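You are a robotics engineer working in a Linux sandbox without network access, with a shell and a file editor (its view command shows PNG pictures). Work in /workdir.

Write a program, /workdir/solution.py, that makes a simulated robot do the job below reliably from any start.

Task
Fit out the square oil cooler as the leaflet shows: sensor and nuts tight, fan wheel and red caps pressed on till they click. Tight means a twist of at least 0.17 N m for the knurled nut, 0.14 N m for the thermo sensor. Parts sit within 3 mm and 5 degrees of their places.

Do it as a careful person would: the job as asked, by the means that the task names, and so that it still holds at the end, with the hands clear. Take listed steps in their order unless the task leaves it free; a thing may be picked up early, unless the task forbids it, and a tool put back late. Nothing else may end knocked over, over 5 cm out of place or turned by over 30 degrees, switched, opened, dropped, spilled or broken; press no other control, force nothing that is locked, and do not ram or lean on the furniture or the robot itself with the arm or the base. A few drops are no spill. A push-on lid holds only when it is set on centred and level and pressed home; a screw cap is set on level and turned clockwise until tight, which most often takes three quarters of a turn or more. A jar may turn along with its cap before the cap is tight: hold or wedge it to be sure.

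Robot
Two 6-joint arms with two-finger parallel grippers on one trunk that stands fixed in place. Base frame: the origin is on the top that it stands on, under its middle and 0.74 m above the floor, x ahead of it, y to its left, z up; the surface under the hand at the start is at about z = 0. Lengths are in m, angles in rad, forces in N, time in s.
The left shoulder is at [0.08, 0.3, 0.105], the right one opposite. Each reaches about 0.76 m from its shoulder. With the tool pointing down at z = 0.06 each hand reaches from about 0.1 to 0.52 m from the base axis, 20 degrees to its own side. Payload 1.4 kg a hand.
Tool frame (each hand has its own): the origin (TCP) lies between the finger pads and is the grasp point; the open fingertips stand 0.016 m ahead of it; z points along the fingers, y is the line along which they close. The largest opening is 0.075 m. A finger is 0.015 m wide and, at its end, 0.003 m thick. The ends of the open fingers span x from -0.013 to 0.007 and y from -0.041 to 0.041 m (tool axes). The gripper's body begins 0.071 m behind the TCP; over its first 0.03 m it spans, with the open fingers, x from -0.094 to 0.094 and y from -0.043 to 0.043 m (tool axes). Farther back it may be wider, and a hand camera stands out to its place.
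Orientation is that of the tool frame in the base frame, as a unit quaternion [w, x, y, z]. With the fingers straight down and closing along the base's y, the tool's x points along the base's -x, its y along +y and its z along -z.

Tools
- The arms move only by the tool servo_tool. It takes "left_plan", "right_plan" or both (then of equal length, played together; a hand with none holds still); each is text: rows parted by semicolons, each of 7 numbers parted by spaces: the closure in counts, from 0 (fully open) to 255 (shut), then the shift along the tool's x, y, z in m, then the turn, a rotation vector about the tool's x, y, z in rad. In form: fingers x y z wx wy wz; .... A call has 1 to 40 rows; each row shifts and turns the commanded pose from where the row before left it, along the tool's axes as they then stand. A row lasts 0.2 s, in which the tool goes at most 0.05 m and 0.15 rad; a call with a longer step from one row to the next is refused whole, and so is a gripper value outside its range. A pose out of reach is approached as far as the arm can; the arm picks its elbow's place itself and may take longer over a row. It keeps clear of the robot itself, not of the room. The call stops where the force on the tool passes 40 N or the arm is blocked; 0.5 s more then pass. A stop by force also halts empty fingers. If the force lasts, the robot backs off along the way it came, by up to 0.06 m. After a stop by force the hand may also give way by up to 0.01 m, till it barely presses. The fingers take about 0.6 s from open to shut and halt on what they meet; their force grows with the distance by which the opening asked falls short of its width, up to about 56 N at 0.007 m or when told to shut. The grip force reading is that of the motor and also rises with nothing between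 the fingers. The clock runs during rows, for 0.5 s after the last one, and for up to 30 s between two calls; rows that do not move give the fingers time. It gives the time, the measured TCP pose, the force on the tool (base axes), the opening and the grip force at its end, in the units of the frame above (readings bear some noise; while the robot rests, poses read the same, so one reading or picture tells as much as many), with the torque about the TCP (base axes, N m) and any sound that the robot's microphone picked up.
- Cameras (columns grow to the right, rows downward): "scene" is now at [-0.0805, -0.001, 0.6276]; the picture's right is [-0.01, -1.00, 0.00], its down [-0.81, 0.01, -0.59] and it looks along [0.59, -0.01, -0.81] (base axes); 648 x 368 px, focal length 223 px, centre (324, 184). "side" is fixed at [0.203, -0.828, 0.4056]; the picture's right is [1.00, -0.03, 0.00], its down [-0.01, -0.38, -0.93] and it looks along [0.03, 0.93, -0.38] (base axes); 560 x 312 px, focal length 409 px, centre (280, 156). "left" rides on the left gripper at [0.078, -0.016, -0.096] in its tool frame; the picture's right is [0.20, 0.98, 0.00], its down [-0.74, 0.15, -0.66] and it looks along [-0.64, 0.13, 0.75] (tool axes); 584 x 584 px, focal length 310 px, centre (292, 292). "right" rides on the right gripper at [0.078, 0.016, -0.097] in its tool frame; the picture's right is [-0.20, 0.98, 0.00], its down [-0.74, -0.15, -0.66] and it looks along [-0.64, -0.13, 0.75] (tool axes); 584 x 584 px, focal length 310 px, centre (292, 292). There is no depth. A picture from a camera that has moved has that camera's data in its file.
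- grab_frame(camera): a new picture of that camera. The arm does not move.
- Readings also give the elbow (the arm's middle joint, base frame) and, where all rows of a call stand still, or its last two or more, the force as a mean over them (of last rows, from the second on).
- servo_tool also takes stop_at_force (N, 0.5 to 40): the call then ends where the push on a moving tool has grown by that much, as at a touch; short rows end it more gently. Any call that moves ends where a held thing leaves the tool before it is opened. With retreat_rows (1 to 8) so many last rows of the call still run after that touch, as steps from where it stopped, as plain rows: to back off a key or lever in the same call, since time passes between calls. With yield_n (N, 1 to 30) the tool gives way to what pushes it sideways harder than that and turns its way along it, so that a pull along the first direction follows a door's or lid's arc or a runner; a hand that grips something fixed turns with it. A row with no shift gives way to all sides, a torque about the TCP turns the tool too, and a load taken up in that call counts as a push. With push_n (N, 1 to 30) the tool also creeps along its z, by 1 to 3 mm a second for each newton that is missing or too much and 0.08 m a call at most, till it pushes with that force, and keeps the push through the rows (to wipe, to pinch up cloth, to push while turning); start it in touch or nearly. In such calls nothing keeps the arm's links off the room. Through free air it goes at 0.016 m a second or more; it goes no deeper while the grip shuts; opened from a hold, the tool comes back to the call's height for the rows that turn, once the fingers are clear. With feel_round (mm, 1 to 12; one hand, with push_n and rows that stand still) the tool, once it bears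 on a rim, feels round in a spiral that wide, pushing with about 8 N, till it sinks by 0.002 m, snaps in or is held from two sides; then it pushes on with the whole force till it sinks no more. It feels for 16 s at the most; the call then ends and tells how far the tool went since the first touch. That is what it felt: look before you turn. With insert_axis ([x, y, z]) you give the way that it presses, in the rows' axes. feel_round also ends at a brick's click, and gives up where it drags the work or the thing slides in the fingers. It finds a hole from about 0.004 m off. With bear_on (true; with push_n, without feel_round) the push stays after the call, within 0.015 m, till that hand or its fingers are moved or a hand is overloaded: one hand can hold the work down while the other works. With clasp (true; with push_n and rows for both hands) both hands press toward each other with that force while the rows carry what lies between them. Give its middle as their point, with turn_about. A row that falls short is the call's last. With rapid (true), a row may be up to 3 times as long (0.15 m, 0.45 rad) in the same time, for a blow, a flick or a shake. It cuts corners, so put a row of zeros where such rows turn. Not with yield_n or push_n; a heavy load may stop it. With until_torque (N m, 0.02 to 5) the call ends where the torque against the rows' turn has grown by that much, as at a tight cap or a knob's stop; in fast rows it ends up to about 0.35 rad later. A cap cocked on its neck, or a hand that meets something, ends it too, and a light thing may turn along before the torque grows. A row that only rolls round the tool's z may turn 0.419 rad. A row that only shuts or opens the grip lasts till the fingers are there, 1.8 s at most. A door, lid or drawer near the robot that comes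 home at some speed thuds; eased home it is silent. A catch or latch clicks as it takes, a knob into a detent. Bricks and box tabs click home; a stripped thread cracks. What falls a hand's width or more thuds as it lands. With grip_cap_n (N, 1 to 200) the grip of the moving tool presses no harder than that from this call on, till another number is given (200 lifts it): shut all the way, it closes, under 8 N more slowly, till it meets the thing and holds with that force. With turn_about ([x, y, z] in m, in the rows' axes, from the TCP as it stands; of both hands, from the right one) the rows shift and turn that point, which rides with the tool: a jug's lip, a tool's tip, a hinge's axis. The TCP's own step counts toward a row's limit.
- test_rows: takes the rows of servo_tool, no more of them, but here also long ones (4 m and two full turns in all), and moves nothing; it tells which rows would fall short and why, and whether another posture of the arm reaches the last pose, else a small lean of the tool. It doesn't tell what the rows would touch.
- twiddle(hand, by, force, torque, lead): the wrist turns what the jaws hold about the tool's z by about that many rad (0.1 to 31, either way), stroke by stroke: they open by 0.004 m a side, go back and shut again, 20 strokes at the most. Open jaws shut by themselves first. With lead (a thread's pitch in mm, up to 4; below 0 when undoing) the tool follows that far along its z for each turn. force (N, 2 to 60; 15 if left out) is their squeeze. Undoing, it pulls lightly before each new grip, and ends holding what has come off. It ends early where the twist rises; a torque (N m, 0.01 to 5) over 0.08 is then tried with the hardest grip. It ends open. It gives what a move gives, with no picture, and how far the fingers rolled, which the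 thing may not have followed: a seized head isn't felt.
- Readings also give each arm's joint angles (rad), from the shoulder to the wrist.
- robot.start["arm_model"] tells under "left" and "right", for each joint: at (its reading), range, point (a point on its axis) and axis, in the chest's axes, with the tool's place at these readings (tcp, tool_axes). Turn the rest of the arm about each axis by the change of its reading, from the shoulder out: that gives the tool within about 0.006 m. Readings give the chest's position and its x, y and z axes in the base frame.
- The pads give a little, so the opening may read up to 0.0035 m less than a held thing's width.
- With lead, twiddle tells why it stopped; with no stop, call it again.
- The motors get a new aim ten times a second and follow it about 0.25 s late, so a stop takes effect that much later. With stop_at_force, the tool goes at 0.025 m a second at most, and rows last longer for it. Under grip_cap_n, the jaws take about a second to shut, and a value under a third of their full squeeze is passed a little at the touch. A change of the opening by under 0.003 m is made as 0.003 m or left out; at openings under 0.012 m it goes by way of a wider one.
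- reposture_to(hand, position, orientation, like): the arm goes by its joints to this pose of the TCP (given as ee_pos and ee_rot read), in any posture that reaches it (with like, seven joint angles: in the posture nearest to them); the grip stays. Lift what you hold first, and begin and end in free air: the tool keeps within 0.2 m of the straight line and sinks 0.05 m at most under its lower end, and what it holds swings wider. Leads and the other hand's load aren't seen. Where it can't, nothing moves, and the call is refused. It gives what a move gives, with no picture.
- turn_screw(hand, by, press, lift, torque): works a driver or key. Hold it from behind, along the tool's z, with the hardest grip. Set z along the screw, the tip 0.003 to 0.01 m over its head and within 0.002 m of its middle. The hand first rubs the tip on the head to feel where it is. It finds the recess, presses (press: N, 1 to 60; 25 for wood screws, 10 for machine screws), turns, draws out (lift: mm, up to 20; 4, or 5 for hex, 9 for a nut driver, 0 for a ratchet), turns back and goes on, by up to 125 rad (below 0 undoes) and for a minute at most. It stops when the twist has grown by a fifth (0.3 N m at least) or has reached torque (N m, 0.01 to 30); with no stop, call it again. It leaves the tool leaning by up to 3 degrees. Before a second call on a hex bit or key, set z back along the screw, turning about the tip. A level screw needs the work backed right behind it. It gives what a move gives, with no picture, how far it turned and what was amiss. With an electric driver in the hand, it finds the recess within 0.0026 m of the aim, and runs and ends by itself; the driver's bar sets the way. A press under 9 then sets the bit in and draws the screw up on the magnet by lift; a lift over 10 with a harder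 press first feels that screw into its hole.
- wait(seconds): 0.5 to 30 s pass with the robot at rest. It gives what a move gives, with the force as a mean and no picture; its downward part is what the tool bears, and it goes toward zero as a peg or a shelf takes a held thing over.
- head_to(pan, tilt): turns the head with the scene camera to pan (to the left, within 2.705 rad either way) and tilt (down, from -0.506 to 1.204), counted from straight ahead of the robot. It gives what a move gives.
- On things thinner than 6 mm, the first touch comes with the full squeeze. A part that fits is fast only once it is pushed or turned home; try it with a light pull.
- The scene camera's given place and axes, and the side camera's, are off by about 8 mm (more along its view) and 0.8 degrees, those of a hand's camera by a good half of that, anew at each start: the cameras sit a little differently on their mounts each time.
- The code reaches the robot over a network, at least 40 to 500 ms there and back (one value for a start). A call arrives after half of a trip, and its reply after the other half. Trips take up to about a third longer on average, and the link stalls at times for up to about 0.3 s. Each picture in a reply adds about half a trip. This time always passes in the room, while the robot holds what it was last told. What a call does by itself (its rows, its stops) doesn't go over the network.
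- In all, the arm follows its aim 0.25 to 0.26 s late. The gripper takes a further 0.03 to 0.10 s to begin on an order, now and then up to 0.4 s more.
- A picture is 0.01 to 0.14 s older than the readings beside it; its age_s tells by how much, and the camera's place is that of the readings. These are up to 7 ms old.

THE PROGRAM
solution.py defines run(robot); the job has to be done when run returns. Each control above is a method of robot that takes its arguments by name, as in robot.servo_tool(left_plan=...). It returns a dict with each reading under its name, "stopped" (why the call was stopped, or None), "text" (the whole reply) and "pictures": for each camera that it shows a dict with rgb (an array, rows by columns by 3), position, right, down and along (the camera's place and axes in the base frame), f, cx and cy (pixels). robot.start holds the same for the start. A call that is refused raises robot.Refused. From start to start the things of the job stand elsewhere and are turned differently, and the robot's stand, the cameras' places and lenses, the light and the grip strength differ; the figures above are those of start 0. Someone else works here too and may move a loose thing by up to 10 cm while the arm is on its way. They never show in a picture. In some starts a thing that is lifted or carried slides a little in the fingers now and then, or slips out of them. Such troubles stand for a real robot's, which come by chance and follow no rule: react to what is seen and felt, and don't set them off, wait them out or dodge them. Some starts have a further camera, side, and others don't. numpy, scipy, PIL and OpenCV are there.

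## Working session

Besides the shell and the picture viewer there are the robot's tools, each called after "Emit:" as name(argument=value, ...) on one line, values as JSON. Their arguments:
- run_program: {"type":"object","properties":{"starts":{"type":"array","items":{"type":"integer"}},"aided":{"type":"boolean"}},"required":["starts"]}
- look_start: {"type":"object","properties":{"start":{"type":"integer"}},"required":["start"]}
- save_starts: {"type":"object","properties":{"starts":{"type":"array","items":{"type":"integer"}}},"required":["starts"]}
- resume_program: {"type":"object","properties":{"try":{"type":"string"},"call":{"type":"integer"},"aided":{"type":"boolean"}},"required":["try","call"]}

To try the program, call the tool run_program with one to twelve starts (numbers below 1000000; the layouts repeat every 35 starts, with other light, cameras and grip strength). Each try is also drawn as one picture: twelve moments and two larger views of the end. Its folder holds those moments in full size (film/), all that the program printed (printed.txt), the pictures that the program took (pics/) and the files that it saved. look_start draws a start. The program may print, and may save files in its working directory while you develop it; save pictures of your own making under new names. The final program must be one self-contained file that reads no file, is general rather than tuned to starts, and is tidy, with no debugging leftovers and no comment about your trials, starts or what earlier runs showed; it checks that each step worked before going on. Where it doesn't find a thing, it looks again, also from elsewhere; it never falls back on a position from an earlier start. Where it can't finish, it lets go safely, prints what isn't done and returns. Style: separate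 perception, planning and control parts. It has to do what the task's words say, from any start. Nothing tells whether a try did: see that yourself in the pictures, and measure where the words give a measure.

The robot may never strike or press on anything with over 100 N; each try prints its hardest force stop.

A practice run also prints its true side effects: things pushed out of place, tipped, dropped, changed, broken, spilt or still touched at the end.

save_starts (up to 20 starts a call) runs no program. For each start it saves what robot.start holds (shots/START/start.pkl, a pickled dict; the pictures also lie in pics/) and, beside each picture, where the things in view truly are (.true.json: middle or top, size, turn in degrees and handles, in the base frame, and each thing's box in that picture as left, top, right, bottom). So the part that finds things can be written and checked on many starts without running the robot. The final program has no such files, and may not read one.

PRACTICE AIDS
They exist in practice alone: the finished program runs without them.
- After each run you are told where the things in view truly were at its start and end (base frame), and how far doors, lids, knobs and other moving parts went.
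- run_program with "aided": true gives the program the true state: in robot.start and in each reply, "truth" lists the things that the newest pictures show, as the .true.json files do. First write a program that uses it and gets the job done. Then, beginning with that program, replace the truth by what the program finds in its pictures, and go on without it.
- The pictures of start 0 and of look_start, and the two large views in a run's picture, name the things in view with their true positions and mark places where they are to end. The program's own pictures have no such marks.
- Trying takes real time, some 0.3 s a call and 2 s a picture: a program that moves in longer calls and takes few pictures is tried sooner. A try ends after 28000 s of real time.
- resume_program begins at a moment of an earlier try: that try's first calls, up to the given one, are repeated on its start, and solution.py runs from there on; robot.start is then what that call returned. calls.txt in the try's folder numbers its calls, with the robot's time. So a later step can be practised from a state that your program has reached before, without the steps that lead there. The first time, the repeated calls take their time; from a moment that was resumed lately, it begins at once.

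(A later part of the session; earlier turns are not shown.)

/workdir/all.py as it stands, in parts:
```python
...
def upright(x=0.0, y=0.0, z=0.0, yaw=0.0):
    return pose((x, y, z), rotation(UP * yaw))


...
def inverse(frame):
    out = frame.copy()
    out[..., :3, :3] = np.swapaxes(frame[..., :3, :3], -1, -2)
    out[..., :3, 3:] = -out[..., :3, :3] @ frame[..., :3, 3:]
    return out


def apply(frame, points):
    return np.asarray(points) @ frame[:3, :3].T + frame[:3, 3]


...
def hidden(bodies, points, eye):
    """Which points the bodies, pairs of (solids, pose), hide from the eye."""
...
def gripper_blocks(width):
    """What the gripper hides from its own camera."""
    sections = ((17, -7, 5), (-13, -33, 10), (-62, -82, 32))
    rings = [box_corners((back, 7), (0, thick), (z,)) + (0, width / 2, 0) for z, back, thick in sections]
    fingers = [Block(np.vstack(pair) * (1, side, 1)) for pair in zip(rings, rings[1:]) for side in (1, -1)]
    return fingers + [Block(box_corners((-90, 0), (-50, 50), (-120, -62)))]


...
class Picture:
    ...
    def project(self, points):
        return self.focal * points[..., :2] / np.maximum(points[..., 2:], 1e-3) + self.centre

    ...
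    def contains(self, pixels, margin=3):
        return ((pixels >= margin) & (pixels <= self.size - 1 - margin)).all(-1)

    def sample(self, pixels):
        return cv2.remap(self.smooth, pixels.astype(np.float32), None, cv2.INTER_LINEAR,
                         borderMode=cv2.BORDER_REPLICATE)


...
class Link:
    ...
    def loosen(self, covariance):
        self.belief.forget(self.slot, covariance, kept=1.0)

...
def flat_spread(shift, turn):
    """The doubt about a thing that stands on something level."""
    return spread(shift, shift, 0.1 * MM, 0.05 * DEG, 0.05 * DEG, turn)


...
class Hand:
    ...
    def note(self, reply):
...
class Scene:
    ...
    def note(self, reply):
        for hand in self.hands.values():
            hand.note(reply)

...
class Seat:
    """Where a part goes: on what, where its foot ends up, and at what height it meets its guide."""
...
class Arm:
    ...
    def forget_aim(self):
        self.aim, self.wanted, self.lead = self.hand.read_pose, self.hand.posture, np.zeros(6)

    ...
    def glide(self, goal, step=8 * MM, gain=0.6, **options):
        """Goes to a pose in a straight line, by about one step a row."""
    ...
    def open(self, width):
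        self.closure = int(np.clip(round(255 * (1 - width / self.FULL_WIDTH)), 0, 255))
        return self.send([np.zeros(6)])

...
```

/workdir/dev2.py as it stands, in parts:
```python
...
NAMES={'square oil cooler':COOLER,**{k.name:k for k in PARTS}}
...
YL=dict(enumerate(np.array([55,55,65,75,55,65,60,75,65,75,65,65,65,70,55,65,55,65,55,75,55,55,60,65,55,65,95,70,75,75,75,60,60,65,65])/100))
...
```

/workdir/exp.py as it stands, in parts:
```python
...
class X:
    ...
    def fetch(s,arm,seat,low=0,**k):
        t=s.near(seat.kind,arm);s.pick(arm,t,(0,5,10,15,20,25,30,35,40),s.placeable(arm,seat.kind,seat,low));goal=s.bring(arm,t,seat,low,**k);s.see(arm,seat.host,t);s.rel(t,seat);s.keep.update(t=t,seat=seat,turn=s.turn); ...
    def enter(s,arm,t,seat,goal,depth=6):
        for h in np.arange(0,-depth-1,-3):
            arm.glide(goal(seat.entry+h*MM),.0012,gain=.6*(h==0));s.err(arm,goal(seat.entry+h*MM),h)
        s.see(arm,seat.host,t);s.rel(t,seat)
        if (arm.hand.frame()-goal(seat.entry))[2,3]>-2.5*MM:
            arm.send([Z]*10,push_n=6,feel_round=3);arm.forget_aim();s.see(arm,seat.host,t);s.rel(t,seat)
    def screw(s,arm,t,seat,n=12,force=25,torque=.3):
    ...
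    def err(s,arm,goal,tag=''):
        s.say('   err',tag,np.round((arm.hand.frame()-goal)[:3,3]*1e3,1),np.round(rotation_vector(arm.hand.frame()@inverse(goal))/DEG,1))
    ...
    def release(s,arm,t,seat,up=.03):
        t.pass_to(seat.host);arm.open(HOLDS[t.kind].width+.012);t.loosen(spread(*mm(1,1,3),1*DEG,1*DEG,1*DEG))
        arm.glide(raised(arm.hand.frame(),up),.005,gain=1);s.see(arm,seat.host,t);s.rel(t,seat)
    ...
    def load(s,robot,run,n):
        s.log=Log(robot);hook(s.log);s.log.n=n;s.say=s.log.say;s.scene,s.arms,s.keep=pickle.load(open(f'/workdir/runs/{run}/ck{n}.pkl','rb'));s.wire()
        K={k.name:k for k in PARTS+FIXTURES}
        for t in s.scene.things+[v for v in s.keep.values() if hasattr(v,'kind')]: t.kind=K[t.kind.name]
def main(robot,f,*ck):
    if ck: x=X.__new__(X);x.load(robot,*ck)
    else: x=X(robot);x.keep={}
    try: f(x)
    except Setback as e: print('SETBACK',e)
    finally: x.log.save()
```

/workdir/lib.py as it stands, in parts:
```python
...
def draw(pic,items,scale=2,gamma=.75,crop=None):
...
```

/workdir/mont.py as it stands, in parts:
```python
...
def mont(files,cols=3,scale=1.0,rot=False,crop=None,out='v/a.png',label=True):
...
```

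Emit:
resume_program(try="010_start13", call=71, aided=true)

```text
start 13: the program ran to its end; ended at 304 s after 111 calls; force stops 0; side effects: none; picture: runs/013_start13/film.png
truly, at the start (base frame, m): square oil cooler middle [0.275, 0.24, 0.069], turned -90.0 degrees; fan shroud middle [0.238, 0.546, 0.03], turned 110.0 degrees; fan motor middle [0.424, 0.485, 0.02], turned -59.0 degrees; fan guard middle [0.169, -0.062, 0.009], turned 66.0 degrees; rubber spacer middle [0.398, 0.039, 0.006], turned -147.0 degrees; rubber spacer middle [0.402, -0.006, 0.006], turned -111.0 degrees; rubber spacer middle [0.307, -0.151, 0.006], turned 176.0 degrees; rubber spacer middle [0.624, -0.058, 0.006], turned -164.0 degrees; fan wheel middle [0.431, 0.624, 0.012], turned -101.0 degrees; knurled nut middle [0.323, -0.03, 0.008], turned 163.0 degrees; knurled nut middle [0.406, -0.084, 0.008], turned -44.0 degrees; knurled nut middle [0.435, 0.112, 0.008], turned 73.0 degrees; knurled nut middle [0.484, -0.053, 0.008], turned 118.0 degrees; port cap middle [0.506, 0.514, 0.008], turned -21.0 degrees; port cap middle [0.414, 0.23, 0.008], turned 167.0 degrees; thermo sensor middle [0.433, 0.395, 0.018], turned -26.0 degrees
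truly, at the end (base frame, m): square oil cooler middle [0.275, 0.24, 0.069], turned -90.0 degrees; fan shroud middle [0.275, 0.24, 0.087], turned 90.0 degrees; fan motor middle [0.276, 0.24, 0.081], turned -90.0 degrees; fan guard middle [0.171, -0.066, 0.009], turned 66.0 degrees; rubber spacer middle [0.624, -0.058, 0.006], turned -164.0 degrees; fan wheel middle [0.275, 0.241, 0.101], turned -161.0 degrees; knurled nut middle [0.323, -0.03, 0.008], turned 163.0 degrees; knurled nut middle [0.435, 0.112, 0.008], turned 73.0 degrees; knurled nut middle [0.484, -0.053, 0.008], turned 118.0 degrees; port cap middle [0.506, 0.514, 0.008], turned -21.0 degrees; thermo sensor middle [0.433, 0.395, 0.018], turned -26.0 degrees; burnt insulator middle [0.37, -0.26, 0.016], turned 90.0 degrees; leaflet middle [0.549, -0.4, 0.133], turned -90.0 degrees; scrap tray middle [0.25, -0.26, 0.013], turned -90.0 degrees
SETBACK the arm was held up on its way
calls 182 views 31 real s 426
```

```bash
cd /workdir && cat > lg.sh <<'EOF'
#!/bin/bash
# lg.sh run from to  : compact log
sed -n "/$2/,/${3:-ZZZZ}/p" runs/$1/out.txt | grep -vE "pic (left|right)" | sed -E 's/ seat \([0-9]{3}.*//; s/; the commanded.*//; s/ +/ /g; s/ servo//; s/, /,/g; s/\[ /[/g' | cut -c1-${W:-200}
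EOF
chmod +x lg.sh; ./lg.sh 013_start13 "PICK fan shroud" | grep -E "PICK|BRING|rel seat|push_n|err -?[0-9]|NO|heard|MARK|in hand"; ./lg.sh 013_start13 "PICK fan guard"
```

```text
PICK fan shroud lean 15 ease 0.6971568317291419
 in hand (-10.2 -69.6 -53.7 | tilt 15.0 0.0 yaw 97.0)
 in hand (-10.8 -69.5 -52.3 | tilt 14.9 0.7 yaw 96.1)
BRING ease 0.7125761952566602
 rel seat (-0.5 0.2 84.8 | tilt 0.1 -0.1 yaw -179.9) true [276. 240.] z[141. 201.] tilt 0 yaw 90.0
MARK over fan shroud 96
 err 0 [0.2 0.5 0.5] [0.1 -0.1 0.1]
 err -3 [0.2 -0. 0.8] [0.1 -0.1 0.1]
 err -6 [0. -0.1 0.5] [0.1 -0.1 -0. ]
 err -9 [0.4 -0. -0.9] [0.1 0. 0.1]
 rel seat (-0.4 0.5 71.0 | tilt 0.1 0.0 yaw -179.9) true [276. 240.] z[127. 187.] tilt 0 yaw 90.0
 err 55 [-0.3 -0.4 -0.4] [-0. -0.1 -0. ]
 err 30 [-0.6 -1.2 0.2] [-0.1 0.1 0.1]
 err 5 [-0.8 -1.4 -0.3] [0.1 0.1 0. ]
 err 0 [-0.7 -0.9 0.9] [0.1 0. -0.1]
 err -3 [-0.7 -0.9 3.6] [0.1 0. -0.1]
 rel seat (0.8 -0.0 0.3 | tilt 0.0 0.2 yaw -179.9) true [275. 239.] z[57. 117.] tilt 0 yaw 90.0
PICK fan motor lean 0 ease 0.16960394931132197
 in hand (1.9 0.5 -28.4 | tilt -0.2 -0.0 yaw 0.0)
 in hand (2.2 0.0 -28.2 | tilt 0.5 -0.1 yaw 0.0)
BRING ease 0.04949561027237886
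 rel seat (-0.8 0.5 14.5 | tilt 0.0 -0.0 yaw 0.3) true [275. 241.] z[76. 116.] tilt 0 yaw -89.0
MARK over fan motor 126
 err 0 [0.5 1.1 -0.1] [-0. -0.1 -0. ]
 err -3 [0.7 1.3 2.4] [0. -0.1 -0. ]
 err -6 [0.7 0.9 5.8] [0.1 -0.2 0. ]
 rel seat (-0.9 0.9 9.4 | tilt 0.3 -0.2 yaw 0.0) true [275. 242.] z[71. 112.] tilt 0 yaw -89.0
#131 t230 l 10 {'push_n': 6,'feel_round': 3} p [273.1 248.1 97.4] F [1.8,-1.3,7.5] [0.02,0.12,-0.09] w 46.4 36.6 ['the left tool went since the first touch: [0.0,0.0002,-0.0014]']
 fan motor NO sup 0.45 share 0.86 sur 7.3 d[0. 0. 0.] (276.7 240.5 68.9 | tilt -1.9 0.5 yaw -89.8) true [275. 241.] z[67. 113.] tilt 6 yaw -89.0
 rel seat (-0.5 1.6 8.0 | tilt -0.5 -1.9 yaw 0.0) true [275. 241.] z[67. 113.] tilt 6 yaw -89.0
 err 1 [0.5 0.9 6.5] [0.1 -1.5 -0.1]
 err -2 [0.6 0.8 9.1] [0.2 -1.4 -0.1]
 err -4 [0.5 0.8 10.8] [0.2 -1.4 -0.1]
 rel seat (-0.1 0.6 0.0 | tilt 0.7 0.5 yaw -0.2) true [276. 240.] z[61. 101.] tilt 0 yaw -90.0
PICK fan wheel lean 15 ease 0.990827309471964
 in hand (-2.6 -0.5 -27.3 | tilt 14.7 -0.0 yaw -129.7)
 in hand (-1.2 -0.3 -27.0 | tilt 14.1 -0.3 yaw -130.0)
BRING ease 0.9296319563911029
 rel seat (1.4 -0.3 15.7 | tilt -0.2 0.0 yaw -60.3) true [275. 239.] z[104. 128.] tilt 0 yaw -162.0
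MARK over fan wheel 155
 err 0 [-0.2 1. 0.3] [-0.3 -0.1 0.3]
 err -3 [-0.1 0.6 1.3] [-0.3 -0.2 0.3]
 err -6 [-0.1 1.1 1.5] [-0.3 -0. 0.3]
 rel seat (-0.5 -0.2 7.7 | tilt -0.3 -0.1 yaw -59.7) true [275. 241.] z[95. 120.] tilt 0 yaw -161.0
 err 2 [-0.2 0.5 1.5] [-0.3 -0.1 0.3]
 err -2 [-0.3 0.6 3.9] [-0.5 -0. 0.4]
 err -6 [-0.4 0.6 7.6] [-0.4 -0.4 0.3]
 err -10 [-0.4 0.8 11.2] [-0.6 -0.8 0.3]
 err -14 [-0.4 0.8 14.8] [-0.7 -1.4 0.3]
 err -18 [-0.5 0.8 18.4] [-0.9 -2. 0.3]
 err -22 [-0.3 0.9 22. ] [-1.1 -2.3 0.3]
#167 t280 l 2 p [268.7 243.4 112.3] F [-3.3,-1.4,21.5] [0.3,-0.05,-0.01] w 40.2 36.7 ['heard: snap']
 err -26 [-0.7 0.1 23.3] [-1. -2.1 0.2]
 fan wheel NO sup 0.76 share 0.73 sur 11.0 d[0. 0. 0.] (276.6 240.0 88.6 | tilt -2.6 1.0 yaw -149.6) true [275. 241.] z[89. 113.] tilt 0 yaw -161.0
 rel seat (0.0 1.4 -0.4 | tilt -1.0 -2.6 yaw -59.7) true [275. 241.] z[89. 113.] tilt 0 yaw -161.0
 err 0 [0.6 -0.1 1.4] [-0.6 -0.6 0.3]
 rel seat (0.0 0.0 0.8 | tilt -0.2 -0.1 yaw -59.4) true [275. 241.] z[89. 113.] tilt 0 yaw -161.0
PICK fan guard lean 5 ease 0.40892223831406227
 in hand (1.1 0.1 -19.9 | tilt 4.9 -0.1 yaw -159.8)
 in hand (1.2 -0.4 -19.7 | tilt 4.9 -0.2 yaw -159.8)
BRING ease 0.3052819019944208
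PICK fan guard lean 5 ease 0.40892223831406227
#173 t294 l 28 p [172.2 -51.6 63. ] F [-0.1,1.3,-0.6] [0.01,-0.01,0.0] w 54.3 0.2 
 fan guard ok sup 0.73 share 0.87 sur 1.1 d[0. 0.1 1.3] (169.1 -62.1 0.0 | tilt 0.0 -0.0 yaw 65.8) true [169. -62.] z[0. 17.] tilt 0 yaw 66.0
#175 t295 l 3 p [171.8 -51.2 43.7] F [0.8,-0.3,1.5] [0.06,0.02,0.04] w 54.3 0.0 
 err [0.4 1.1 -1.3] [0.1 -0. -0. ]
 fan guard ok sup 0.72 share 0.83 sur 0.4 d[0.3 -0.2 0. ] (169.1 -62.1 0.0 | tilt 0.0 -0.0 yaw 65.8) true [169. -62.] z[0. 17.] tilt 0 yaw 66.0
#177 t297 l 4 p [171.9 -52.3 32.7] F [0.2,-0.3,0.7] [-0.01,-0.03,0.03] w 54.3 0.1 
 err [0.5 0.1 -0.3] [0.1 0. -0.2]
#178 t299 l 3 p [171.7 -51.9 27.3] F [0.6,-1.0,1.2] [0.04,0.0,0.03] w 54.3 0.1 
 err [0.4 0.6 -0.6] [-0. 0.1 -0. ]
#179 t300 l 1 {'grip_cap_n': 40} p [171.5 -52.2 25.6] F [0.6,-1.8,2.6] [0.15,0.16,-0.02] w 36.2 36.8 
 err [0.2 0.3 -2.3] [0.1 0. -0.2]
 in hand (1.1 0.1 -19.9 | tilt 4.9 -0.1 yaw -159.8)
#180 t302 l 4 p [172.1 -50.2 52.1] F [0.3,-2.3,-1.7] [0.01,-0.03,0.04] w 36.2 36.8 
 fan guard ok sup 0.62 share 0.78 sur 0.4 d[0.2 0.5 0.3] (168.9 -59.9 26.7 | tilt 0.3 -0.8 yaw 65.8) true [168. -61.] z[24. 45.] tilt 1 yaw 66.0
 in hand (1.2 -0.4 -19.7 | tilt 4.9 -0.2 yaw -159.8)
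BRING ease 0.3052819019944208
#182 t304 l 32 p [173.4 -51.4 148.3] F [1.7,-1.9,-0.3] [-0.04,0.04,-0.03] w 0.0 0.0 ['stopped in row 5 (left hand): the held thing left the tool
```

```bash
cd /workdir
wc -l runs/013_start13/calls.txt; cat > solution.py <<'EOF'
import sys; sys.path.insert(0,'/workdir')
from exp import *
def lower(x,t,goal,hs):
    for h in hs: x.L.glide(goal(h*MM),.003,gain=0);x.err(x.L,goal(h*MM),h)
def job(x):
    L=x.L;c=x.scene.cooler;t,seat=x.keep['t'],x.keep['seat']
    t.put(c,upright(0,0,.089,-59.4*DEG),flat_spread(.3*MM,1*DEG));x.scene.note(x.log.start);L.forget_aim()
    x.scene.all(GUARD)[0].loosen(flat_spread(5*MM,3*DEG))
    seat=Seat(GUARD,c,mm(0,0,117),.021);t,goal=x.fetch(L,seat,last=.004);x.enter(L,t,seat,goal,9);lower(x,t,goal,(5,0,-2));x.release(L,t,seat)
    seat=Seat(NUT,c,mm(-72,72,121),.017);t,goal=x.fetch(L,seat,arc=True);x.enter(L,t,seat,goal,18);x.screw(L,t,seat,10)
def run(robot): main(robot,job,'013_start13',155)
EOF
```

```text
182 runs/013_start13/calls.txt
```

Emit:
resume_program(try="013_start13", call=182, aided=true)

```text
start 13: the program ran to its end; ended at 623 s after 134 calls; force stops 1, the hardest at 43 N; side effects: fan nut2 is still touched; picture: runs/014_start13/film.png
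truly, at the start (base frame, m): square oil cooler middle [0.275, 0.24, 0.069], turned -90.0 degrees; fan shroud middle [0.238, 0.546, 0.03], turned 110.0 degrees; fan motor middle [0.424, 0.485, 0.02], turned -59.0 degrees; fan guard middle [0.169, -0.062, 0.009], turned 66.0 degrees; rubber spacer middle [0.398, 0.039, 0.006], turned -147.0 degrees; rubber spacer middle [0.402, -0.006, 0.006], turned -111.0 degrees; rubber spacer middle [0.307, -0.151, 0.006], turned 176.0 degrees; rubber spacer middle [0.624, -0.058, 0.006], turned -164.0 degrees; fan wheel middle [0.431, 0.624, 0.012], turned -101.0 degrees; knurled nut middle [0.323, -0.03, 0.008], turned 163.0 degrees; knurled nut middle [0.406, -0.084, 0.008], turned -44.0 degrees; knurled nut middle [0.435, 0.112, 0.008], turned 73.0 degrees; knurled nut middle [0.484, -0.053, 0.008], turned 118.0 degrees; port cap middle [0.506, 0.514, 0.008], turned -21.0 degrees; port cap middle [0.414, 0.23, 0.008], turned 167.0 degrees; thermo sensor middle [0.433, 0.395, 0.018], turned -26.0 degrees
truly, at the end (base frame, m): square oil cooler middle [0.275, 0.24, 0.069], turned -90.0 degrees; fan shroud middle [0.219, 0.688, 0.03], turned 151.0 degrees; fan motor middle [0.424, 0.485, 0.02], turned -59.0 degrees; fan guard middle [0.275, 0.239, 0.066], turned 180.0 degrees; rubber spacer middle [0.347, 0.168, 0.051], turned -40.0 degrees; rubber spacer middle [0.347, 0.312, 0.051], turned 0.0 degrees; rubber spacer middle [0.203, 0.312, 0.051], turned -56.0 degrees; rubber spacer middle [0.624, -0.058, 0.006], turned -164.0 degrees; fan wheel middle [0.431, 0.624, 0.012], turned -101.0 degrees; knurled nut middle [0.323, -0.03, 0.008], turned 163.0 degrees; knurled nut middle [0.406, -0.084, 0.008], turned -44.0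 degrees; knurled nut middle [0.347, 0.312, 0.129], turned 70.0 degrees; knurled nut middle [0.484, -0.053, 0.008], turned 118.0 degrees; port cap middle [0.506, 0.514, 0.008], turned -21.0 degrees; port cap middle [0.414, 0.23, 0.008], turned 167.0 degrees; thermo sensor middle [0.433, 0.395, 0.018], turned -26.0 degrees
calls 289 views 25 real s 731
```

```bash
cd /workdir && ./lg.sh 014_start13 "PICK" | grep -E "PICK|BRING|rel seat|push_n|err -?[0-9]|NO|heard|ARC|until|stopped"
```

```text
PICK fan guard lean 5 ease 0.4513186571556703
BRING ease 0.37154356870467214
 rel seat (-0.1 -0.7 25.9 | tilt 0.1 -0.1 yaw -90.0) true [274. 240.] z[142. 160.] tilt 0 yaw -180.0
 err 0 [-0.2 0. -0.1] [-0. -0.1 -0. ]
 err -3 [-0.3 -0.4 -0.2] [0.1 -0.1 -0. ]
 err -6 [0.2 -0.6 1.1] [-0. -0.2 -0. ]
 err -9 [-0.3 -0.6 0.1] [0.1 -0.1 0. ]
 rel seat (0.5 -0.1 11.9 | tilt 0.1 -0.1 yaw -90.0) true [275. 239.] z[128. 146.] tilt 0 yaw -180.0
 err 5 [-0.9 -0.5 0.1] [-0. -0.1 0. ]
 err 0 [0. -0.6 0.8] [-0. -0.2 0. ]
 err -2 [-0.3 -0.6 0.6] [-0. -0.2 0. ]
 fan guard NO sup 0.33 share 0.64 sur 5.4 d[0. 0. 0.] (275.0 239.4 115.6 | tilt -0.2 -0.0 yaw -179.9) true [275. 239.] z[57. 74.] tilt 0 yaw 180.0
 rel seat (0.6 -0.0 -1.4 | tilt -0.0 -0.3 yaw -90.0) true [275. 239.] z[57. 74.] tilt 0 yaw 180.0
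PICK knurled nut lean 10 ease 0.7929523198742285
BRING ease 0.6445065645440683
 rel seat (0.1 0.5 18.3 | tilt -0.3 -0.1 yaw -19.9) true [347. 313.] z[139. 156.] tilt 3 yaw -109.0
 err 0 [0.3 -0.2 -0. ] [-0.3 -0.1 0.1]
 err -3 [-0.1 -0.3 1.4] [-0.3 -0.1 0.1]
 err -6 [-0.5 -0.8 -0.1] [-0.3 -0.1 0. ]
 err -9 [-0.1 -0.6 0. ] [-0.3 -0.1 0. ]
 err -12 [0. -0.8 1. ] [-0.2 -0.1 0. ]
 err -15 [0. -0.8 3.8] [-0.2 -0.4 0. ]
 err -18 [-0.1 -0.5 6.6] [-0.2 -1. 0. ]
 oil cooler NO sup 0.76 share 0.07 sur 1.0 d[0. 0. 0.] (275.1 240.1 -0.0 | tilt 0.0 -0.0 yaw -89.9) true [275. 240.] z[0. 138.] tilt 0 yaw -90.0
 rel seat (0.6 0.2 5.6 | tilt -0.3 -1.1 yaw -20.0) true [347. 312.] z[127. 143.] tilt 0 yaw -109.0
ARC 1 20
#209 t397 l 40 {'until_torque': 0.3} p [344.8 313.7 145. ] F [-0.2,0.5,-1.6] [-0.05,0.22,0.07] w 22.4 22.8 
#210 t398 l 1 {'until_torque': 0.3} p [344.8 314.5 144.8] F [-3.2,-0.9,-1.0] [-0.04,0.21,0.08] w 22.4 23.1 
 rel seat (2.1 0.9 3.6 | tilt 1.1 -0.6 yaw 170.4) true [347. 312.] z[126. 142.] tilt 0 yaw 66.0
#218 t421 l 40 {'until_torque': 0.3} p [345.1 316.7 140.5] F [-0.8,-1.2,-0.5] [-0.05,-0.08,0.07] w 23.0 24.2 
 rel seat (0.0 0.7 4.7 | tilt 1.1 0.6 yaw -29.5) true [347. 312.] z[126. 142.] tilt 0 yaw -134.0
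#226 t444 l 40 {'until_torque': 0.3} p [345.2 316.3 142. ] F [-2.6,0.3,-1.8] [-0.01,0.13,0.08] w 22.7 25.9 
 rel seat (0.7 0.5 4.1 | tilt 0.7 -0.5 yaw 130.9) true [347. 312.] z[125. 141.] tilt 0 yaw 28.0
#234 t468 l 40 {'until_torque': 0.3} p [345.1 316.4 141.5] F [-2.2,-0.7,-0.2] [-0.12,0.08,0.07] w 22.7 26.3 
 rel seat (0.7 0.3 3.7 | tilt 1.3 0.3 yaw -68.7) true [347. 312.] z[125. 141.] tilt 0 yaw -173.0
#242 t492 l 40 {'until_torque': 0.3} p [345.4 316.5 141.6] F [-3.9,-0.1,0.0] [-0.03,-0.1,0.12] w 23.0 26.2 
 rel seat (1.6 0.3 2.6 | tilt 0.2 -0.4 yaw 91.4) true [347. 312.] z[124. 140.] tilt 0 yaw -13.0
#250 t515 l 40 {'until_torque': 0.3} p [344.9 316.8 139.8] F [-2.7,-1.0,-0.8] [-0.05,0.08,0.03] w 22.7 25.4 
 rel seat (0.7 0.1 2.5 | tilt 1.7 0.5 yaw -108.4) true [347. 312.] z[124. 140.] tilt 0 yaw 150.0
#258 t538 l 40 {'until_torque': 0.3} p [345.5 317. 139.9] F [-2.5,-0.1,-0.6] [-0.09,-0.05,0.08] w 22.7 25.2 
 rel seat (1.3 0.4 1.6 | tilt 0.3 -0.0 yaw 51.8) true [347. 312.] z[123. 139.] tilt 0 yaw -52.0
#266 t562 l 40 {'until_torque': 0.3} p [345.5 316.9 139.1] F [-0.8,0.9,-0.2] [-0.04,-0.07,0.05] w 23.0 26.5 
 rel seat (1.8 0.1 0.7 | tilt 1.2 -0.1 yaw -148.0) true [347. 312.] z[123. 139.] tilt 0 yaw 108.0
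#274 t585 l 40 {'until_torque': 0.3} p [345.8 318.2 138.1] F [-1.8,-0.2,-0.4] [-0.03,-0.05,0.07] w 22.7 25.2 
 rel seat (0.8 0.0 1.2 | tilt 0.7 0.9 yaw 11.9) true [347. 312.] z[122. 138.] tilt 0 yaw -87.0
#282 t609 l 40 {'until_torque': 0.3} p [346. 316.2 139. ] F [0.7,0.7,0.4] [-0.07,-0.04,0.07] w 22.7 24.7 
 rel seat (1.1 -0.0 0.4 | tilt 0.9 0.3 yaw 172.2) true [347. 312.] z[121. 137.] tilt 0 yaw 70.0
```

```bash
cd /workdir
cat > col0.py <<'EOF'
from dev2 import *
import collections
D=collections.defaultdict(list)
R={CAP:(0,10,15.5),NUT:(5,10,15.7),SPACER:(5,8,11.5),MOTOR:(8,21,26),WHEEL:(0,18,23),GUARD:(0,16,17),SHROUD:(0,22,5),SENSOR:(10,11,17),COOLER:(0,60,44)}
rng=np.random.default_rng(0);TB=[]
for f in glob.glob('runs/0*/views.pkl'):
    Vs=pickle.load(open(f,'rb'))
    for r in Vs:
        if not r.get('truth') or 'hands' not in r or r['name'] not in BASES: continue
        p=Picture(r['pic']);g=inverse(r['cam']);cov=[(gripper_blocks(r['hands'][r['name']][1]),g@r['hands'][r['name']][2])]
        def col(P):
            P=apply(g,P);px=p.project(P);ok=(P[:,2]>.02)&p.contains(px)&~hidden(cov,P,np.zeros(3))
            return np.log(p.sample(px[ok][None])[0]+6) if ok.sum()>len(P)*.02+10 else None
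        tb=col(np.c_[rng.uniform(.1,.52,3000),rng.uniform(-.3,.55,3000),np.zeros(3000)])
        if tb is None: continue
        L=tb.mean(1);tb=np.median(tb[L>np.median(L)],0);TB.append((f[5:16],*tb))
        for t in r['truth']:
            k=NAMES.get(t['name'])
            if k and t['foot_top_z'][0]<.001:
                a=rng.uniform(0,7,100);q=rng.uniform(*R[k][:2],100)*MM;c=col(np.c_[t['centre'][0]+q*np.cos(a),t['centre'][1]+q*np.sin(a),0*a+R[k][2]*MM])
                if c is not None: d=c-tb;D[k.name].append(np.median(np.c_[d.mean(1),d[:,0]-d[:,1],d[:,1]-d[:,2]],0))
for k,v in D.items(): print(k,len(v),*[n+str(x) for n,x in zip('Lab',np.percentile(v,(3,15,50,85,97),axis=0).T)])
for n in sorted({t[0] for t in TB}):
    d=np.array([t[1:] for t in TB if t[0]==n]);print(n,len(d),*np.percentile(np.c_[d.mean(1),d[:,0]-d[:,1],d[:,1]-d[:,2]],(5,50,95),axis=0).T)
EOF
python col0.py
```

```text
oil cooler 126 L[-1.35 -1.12 -0.77 -0.5  -0.35] a[-0.07 -0.06 -0.05 -0.04  0.66] b[-0.15 -0.14 -0.12 -0.08  0.65]
fan motor 114 L[-0.84 -0.61 -0.5  -0.38 -0.21] a[-0.14 -0.13 -0.11 -0.09 -0.02] b[-0.13 -0.13 -0.1  -0.07 -0.02]
fan wheel 53 L[-1.88 -1.19 -0.57 -0.49 -0.36] a[-0.05  0.65  0.71  0.73  0.75] b[-0.11  0.75  0.98  1.04  1.08]
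port cap 186 L[-1.38 -0.81 -0.58 -0.43 -0.12] a[-0.05  0.02  1.26  1.35  1.38] b[-0.21 -0.18 -0.14 -0.08  0.28]
rubber spacer 274 L[-1.81 -1.37 -1.13 -0.41  0.23] a[-0.05 -0.03 -0.02 -0.    0.01] b[-0.13 -0.12 -0.1  -0.02  0.01]
fan shroud 34 L[-1.7  -1.6  -1.44 -1.09 -0.96] a[-0.07 -0.04 -0.02 -0.    0.02] b[-0.13 -0.1  -0.03 -0.    0.03]
knurled nut 343 L[-1.39 -1.1  -0.72 -0.31  0.05] a[-0.04  0.05  0.16  0.19  0.24] b[-0.06  0.21  0.6   0.68  0.83]
thermo sensor 90 L[-1.36 -1.2  -0.94 -0.78 -0.45] a[0.02 0.1  0.14 0.17 0.18] b[0.02 0.27 0.43 0.52 0.6 ]
fan guard 36 L[-1.76 -1.57 -1.03 -0.92 -0.83] a[-0.06 -0.06 -0.05 -0.04 -0.03] b[-0.15 -0.14 -0.12 -0.08 -0.04]
008_start0/ 20 [4.96 5.11 5.23] [0.04 0.09 0.13] [0.04 0.12 0.16]
008_start16 23 [4.53 4.75 4.86] [0.   0.06 0.1 ] [0.02 0.13 0.16]
008_start6/ 20 [5.16 5.27 5.44] [0.04 0.06 0.08] [0.1  0.11 0.12]
008_start8/ 22 [5.07 5.2  5.32] [0.05 0.05 0.07] [0.11 0.13 0.15]
009_start27 27 [4.83 4.92 5.01] [0.05 0.06 0.07] [0.11 0.13 0.15]
009_start8/ 27 [5.14 5.21 5.29] [0.04 0.05 0.06] [0.09 0.12 0.13]
010_start13 25 [4.94 5.01 5.11] [0.04 0.05 0.06] [0.17 0.19 0.19]
010_start27 18 [4.85 4.94 5.02] [0.05 0.05 0.06] [0.12 0.13 0.13]
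010_start8/ 9 [5.02 5.17 5.24] [0.02 0.05 0.05] [0.07 0.13 0.14]
011_start27 5 [4.88 4.91 5.  ] [0.05 0.06 0.06] [0.12 0.13 0.13]
012_start13 1 [5.01 5.01 5.01] [0.04 0.04 0.04] [0.17 0.17 0.17]
013_start13 28 [4.65 5.03 5.12] [0.03 0.05 0.11] [0.12 0.19 0.2 ]
014_start13 25 [4.96 5.13 5.19] [0.03 0.04 0.05] [0.16 0.17 0.19]
```

```bash
cd /workdir && python - <<'EOF'
from dev2 import *
ims=[];seen=set()
for f in glob.glob('runs/0*/views.pkl'):
    for r in pickle.load(open(f,'rb')):
        for t in r.get('truth') or []:
            if t['name'] not in NAMES and t['name'] not in seen: seen.add(t['name']);print({k:t[k] for k in('name','centre','size','yaw')})
for s in range(40):
    st=pickle.load(open(f'shots/{s}/start.pkl','rb'))
    if s<35: print(s,st['left_ee_pos'],st['right_ee_pos'],end='; ') if abs(st['left_ee_pos'][2]-.123)>.01 or abs(st['right_ee_pos'][2]-.123)>.01 or abs(st['left_ee_pos'][1]-.3)>.02 else None
    for c in('right','side'):
        if c not in st['pictures']: continue
        p=Picture(st['pictures'][c]);P=apply(inverse(p.read_pose),[.42,YL[s%35]-.96,.016]);u=p.project(P)
        if p.contains(u,20) and p.focal/P[2]>650: ims.append((p.focal/P[2],cv2.resize(draw(p,[],2,.6,(*u,p.focal/P[2]*.045)),(200,200))[::-1 if c=='right' else 1]))
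ims.sort(key=lambda a:-a[0]);mont([i[1] for i in ims[:4]+ims[-2:]],6)
EOF
```

```text
{'name': 'burnt insulator', 'centre': [0.42, -0.36, 0.016], 'size': [0.028, 0.028, 0.032], 'yaw': 90.0}
{'name': 'leaflet', 'centre': [0.638, 0.137, 0.133], 'size': [0.42, 0.193, 0.265], 'yaw': -88.0}
5 [0.3979, 0.2953, 0.1073] [0.3925, -0.2962, 0.1265]; 11 [0.3959, 0.2951, 0.1271] [0.398, -0.2961, 0.1096]; 15 [0.3976, 0.2981, 0.1079] [0.3966, -0.2957, 0.1243]; 26 [0.1897, 0.6269, 0.1258] [0.3973, -0.2958, 0.1246]; 
```

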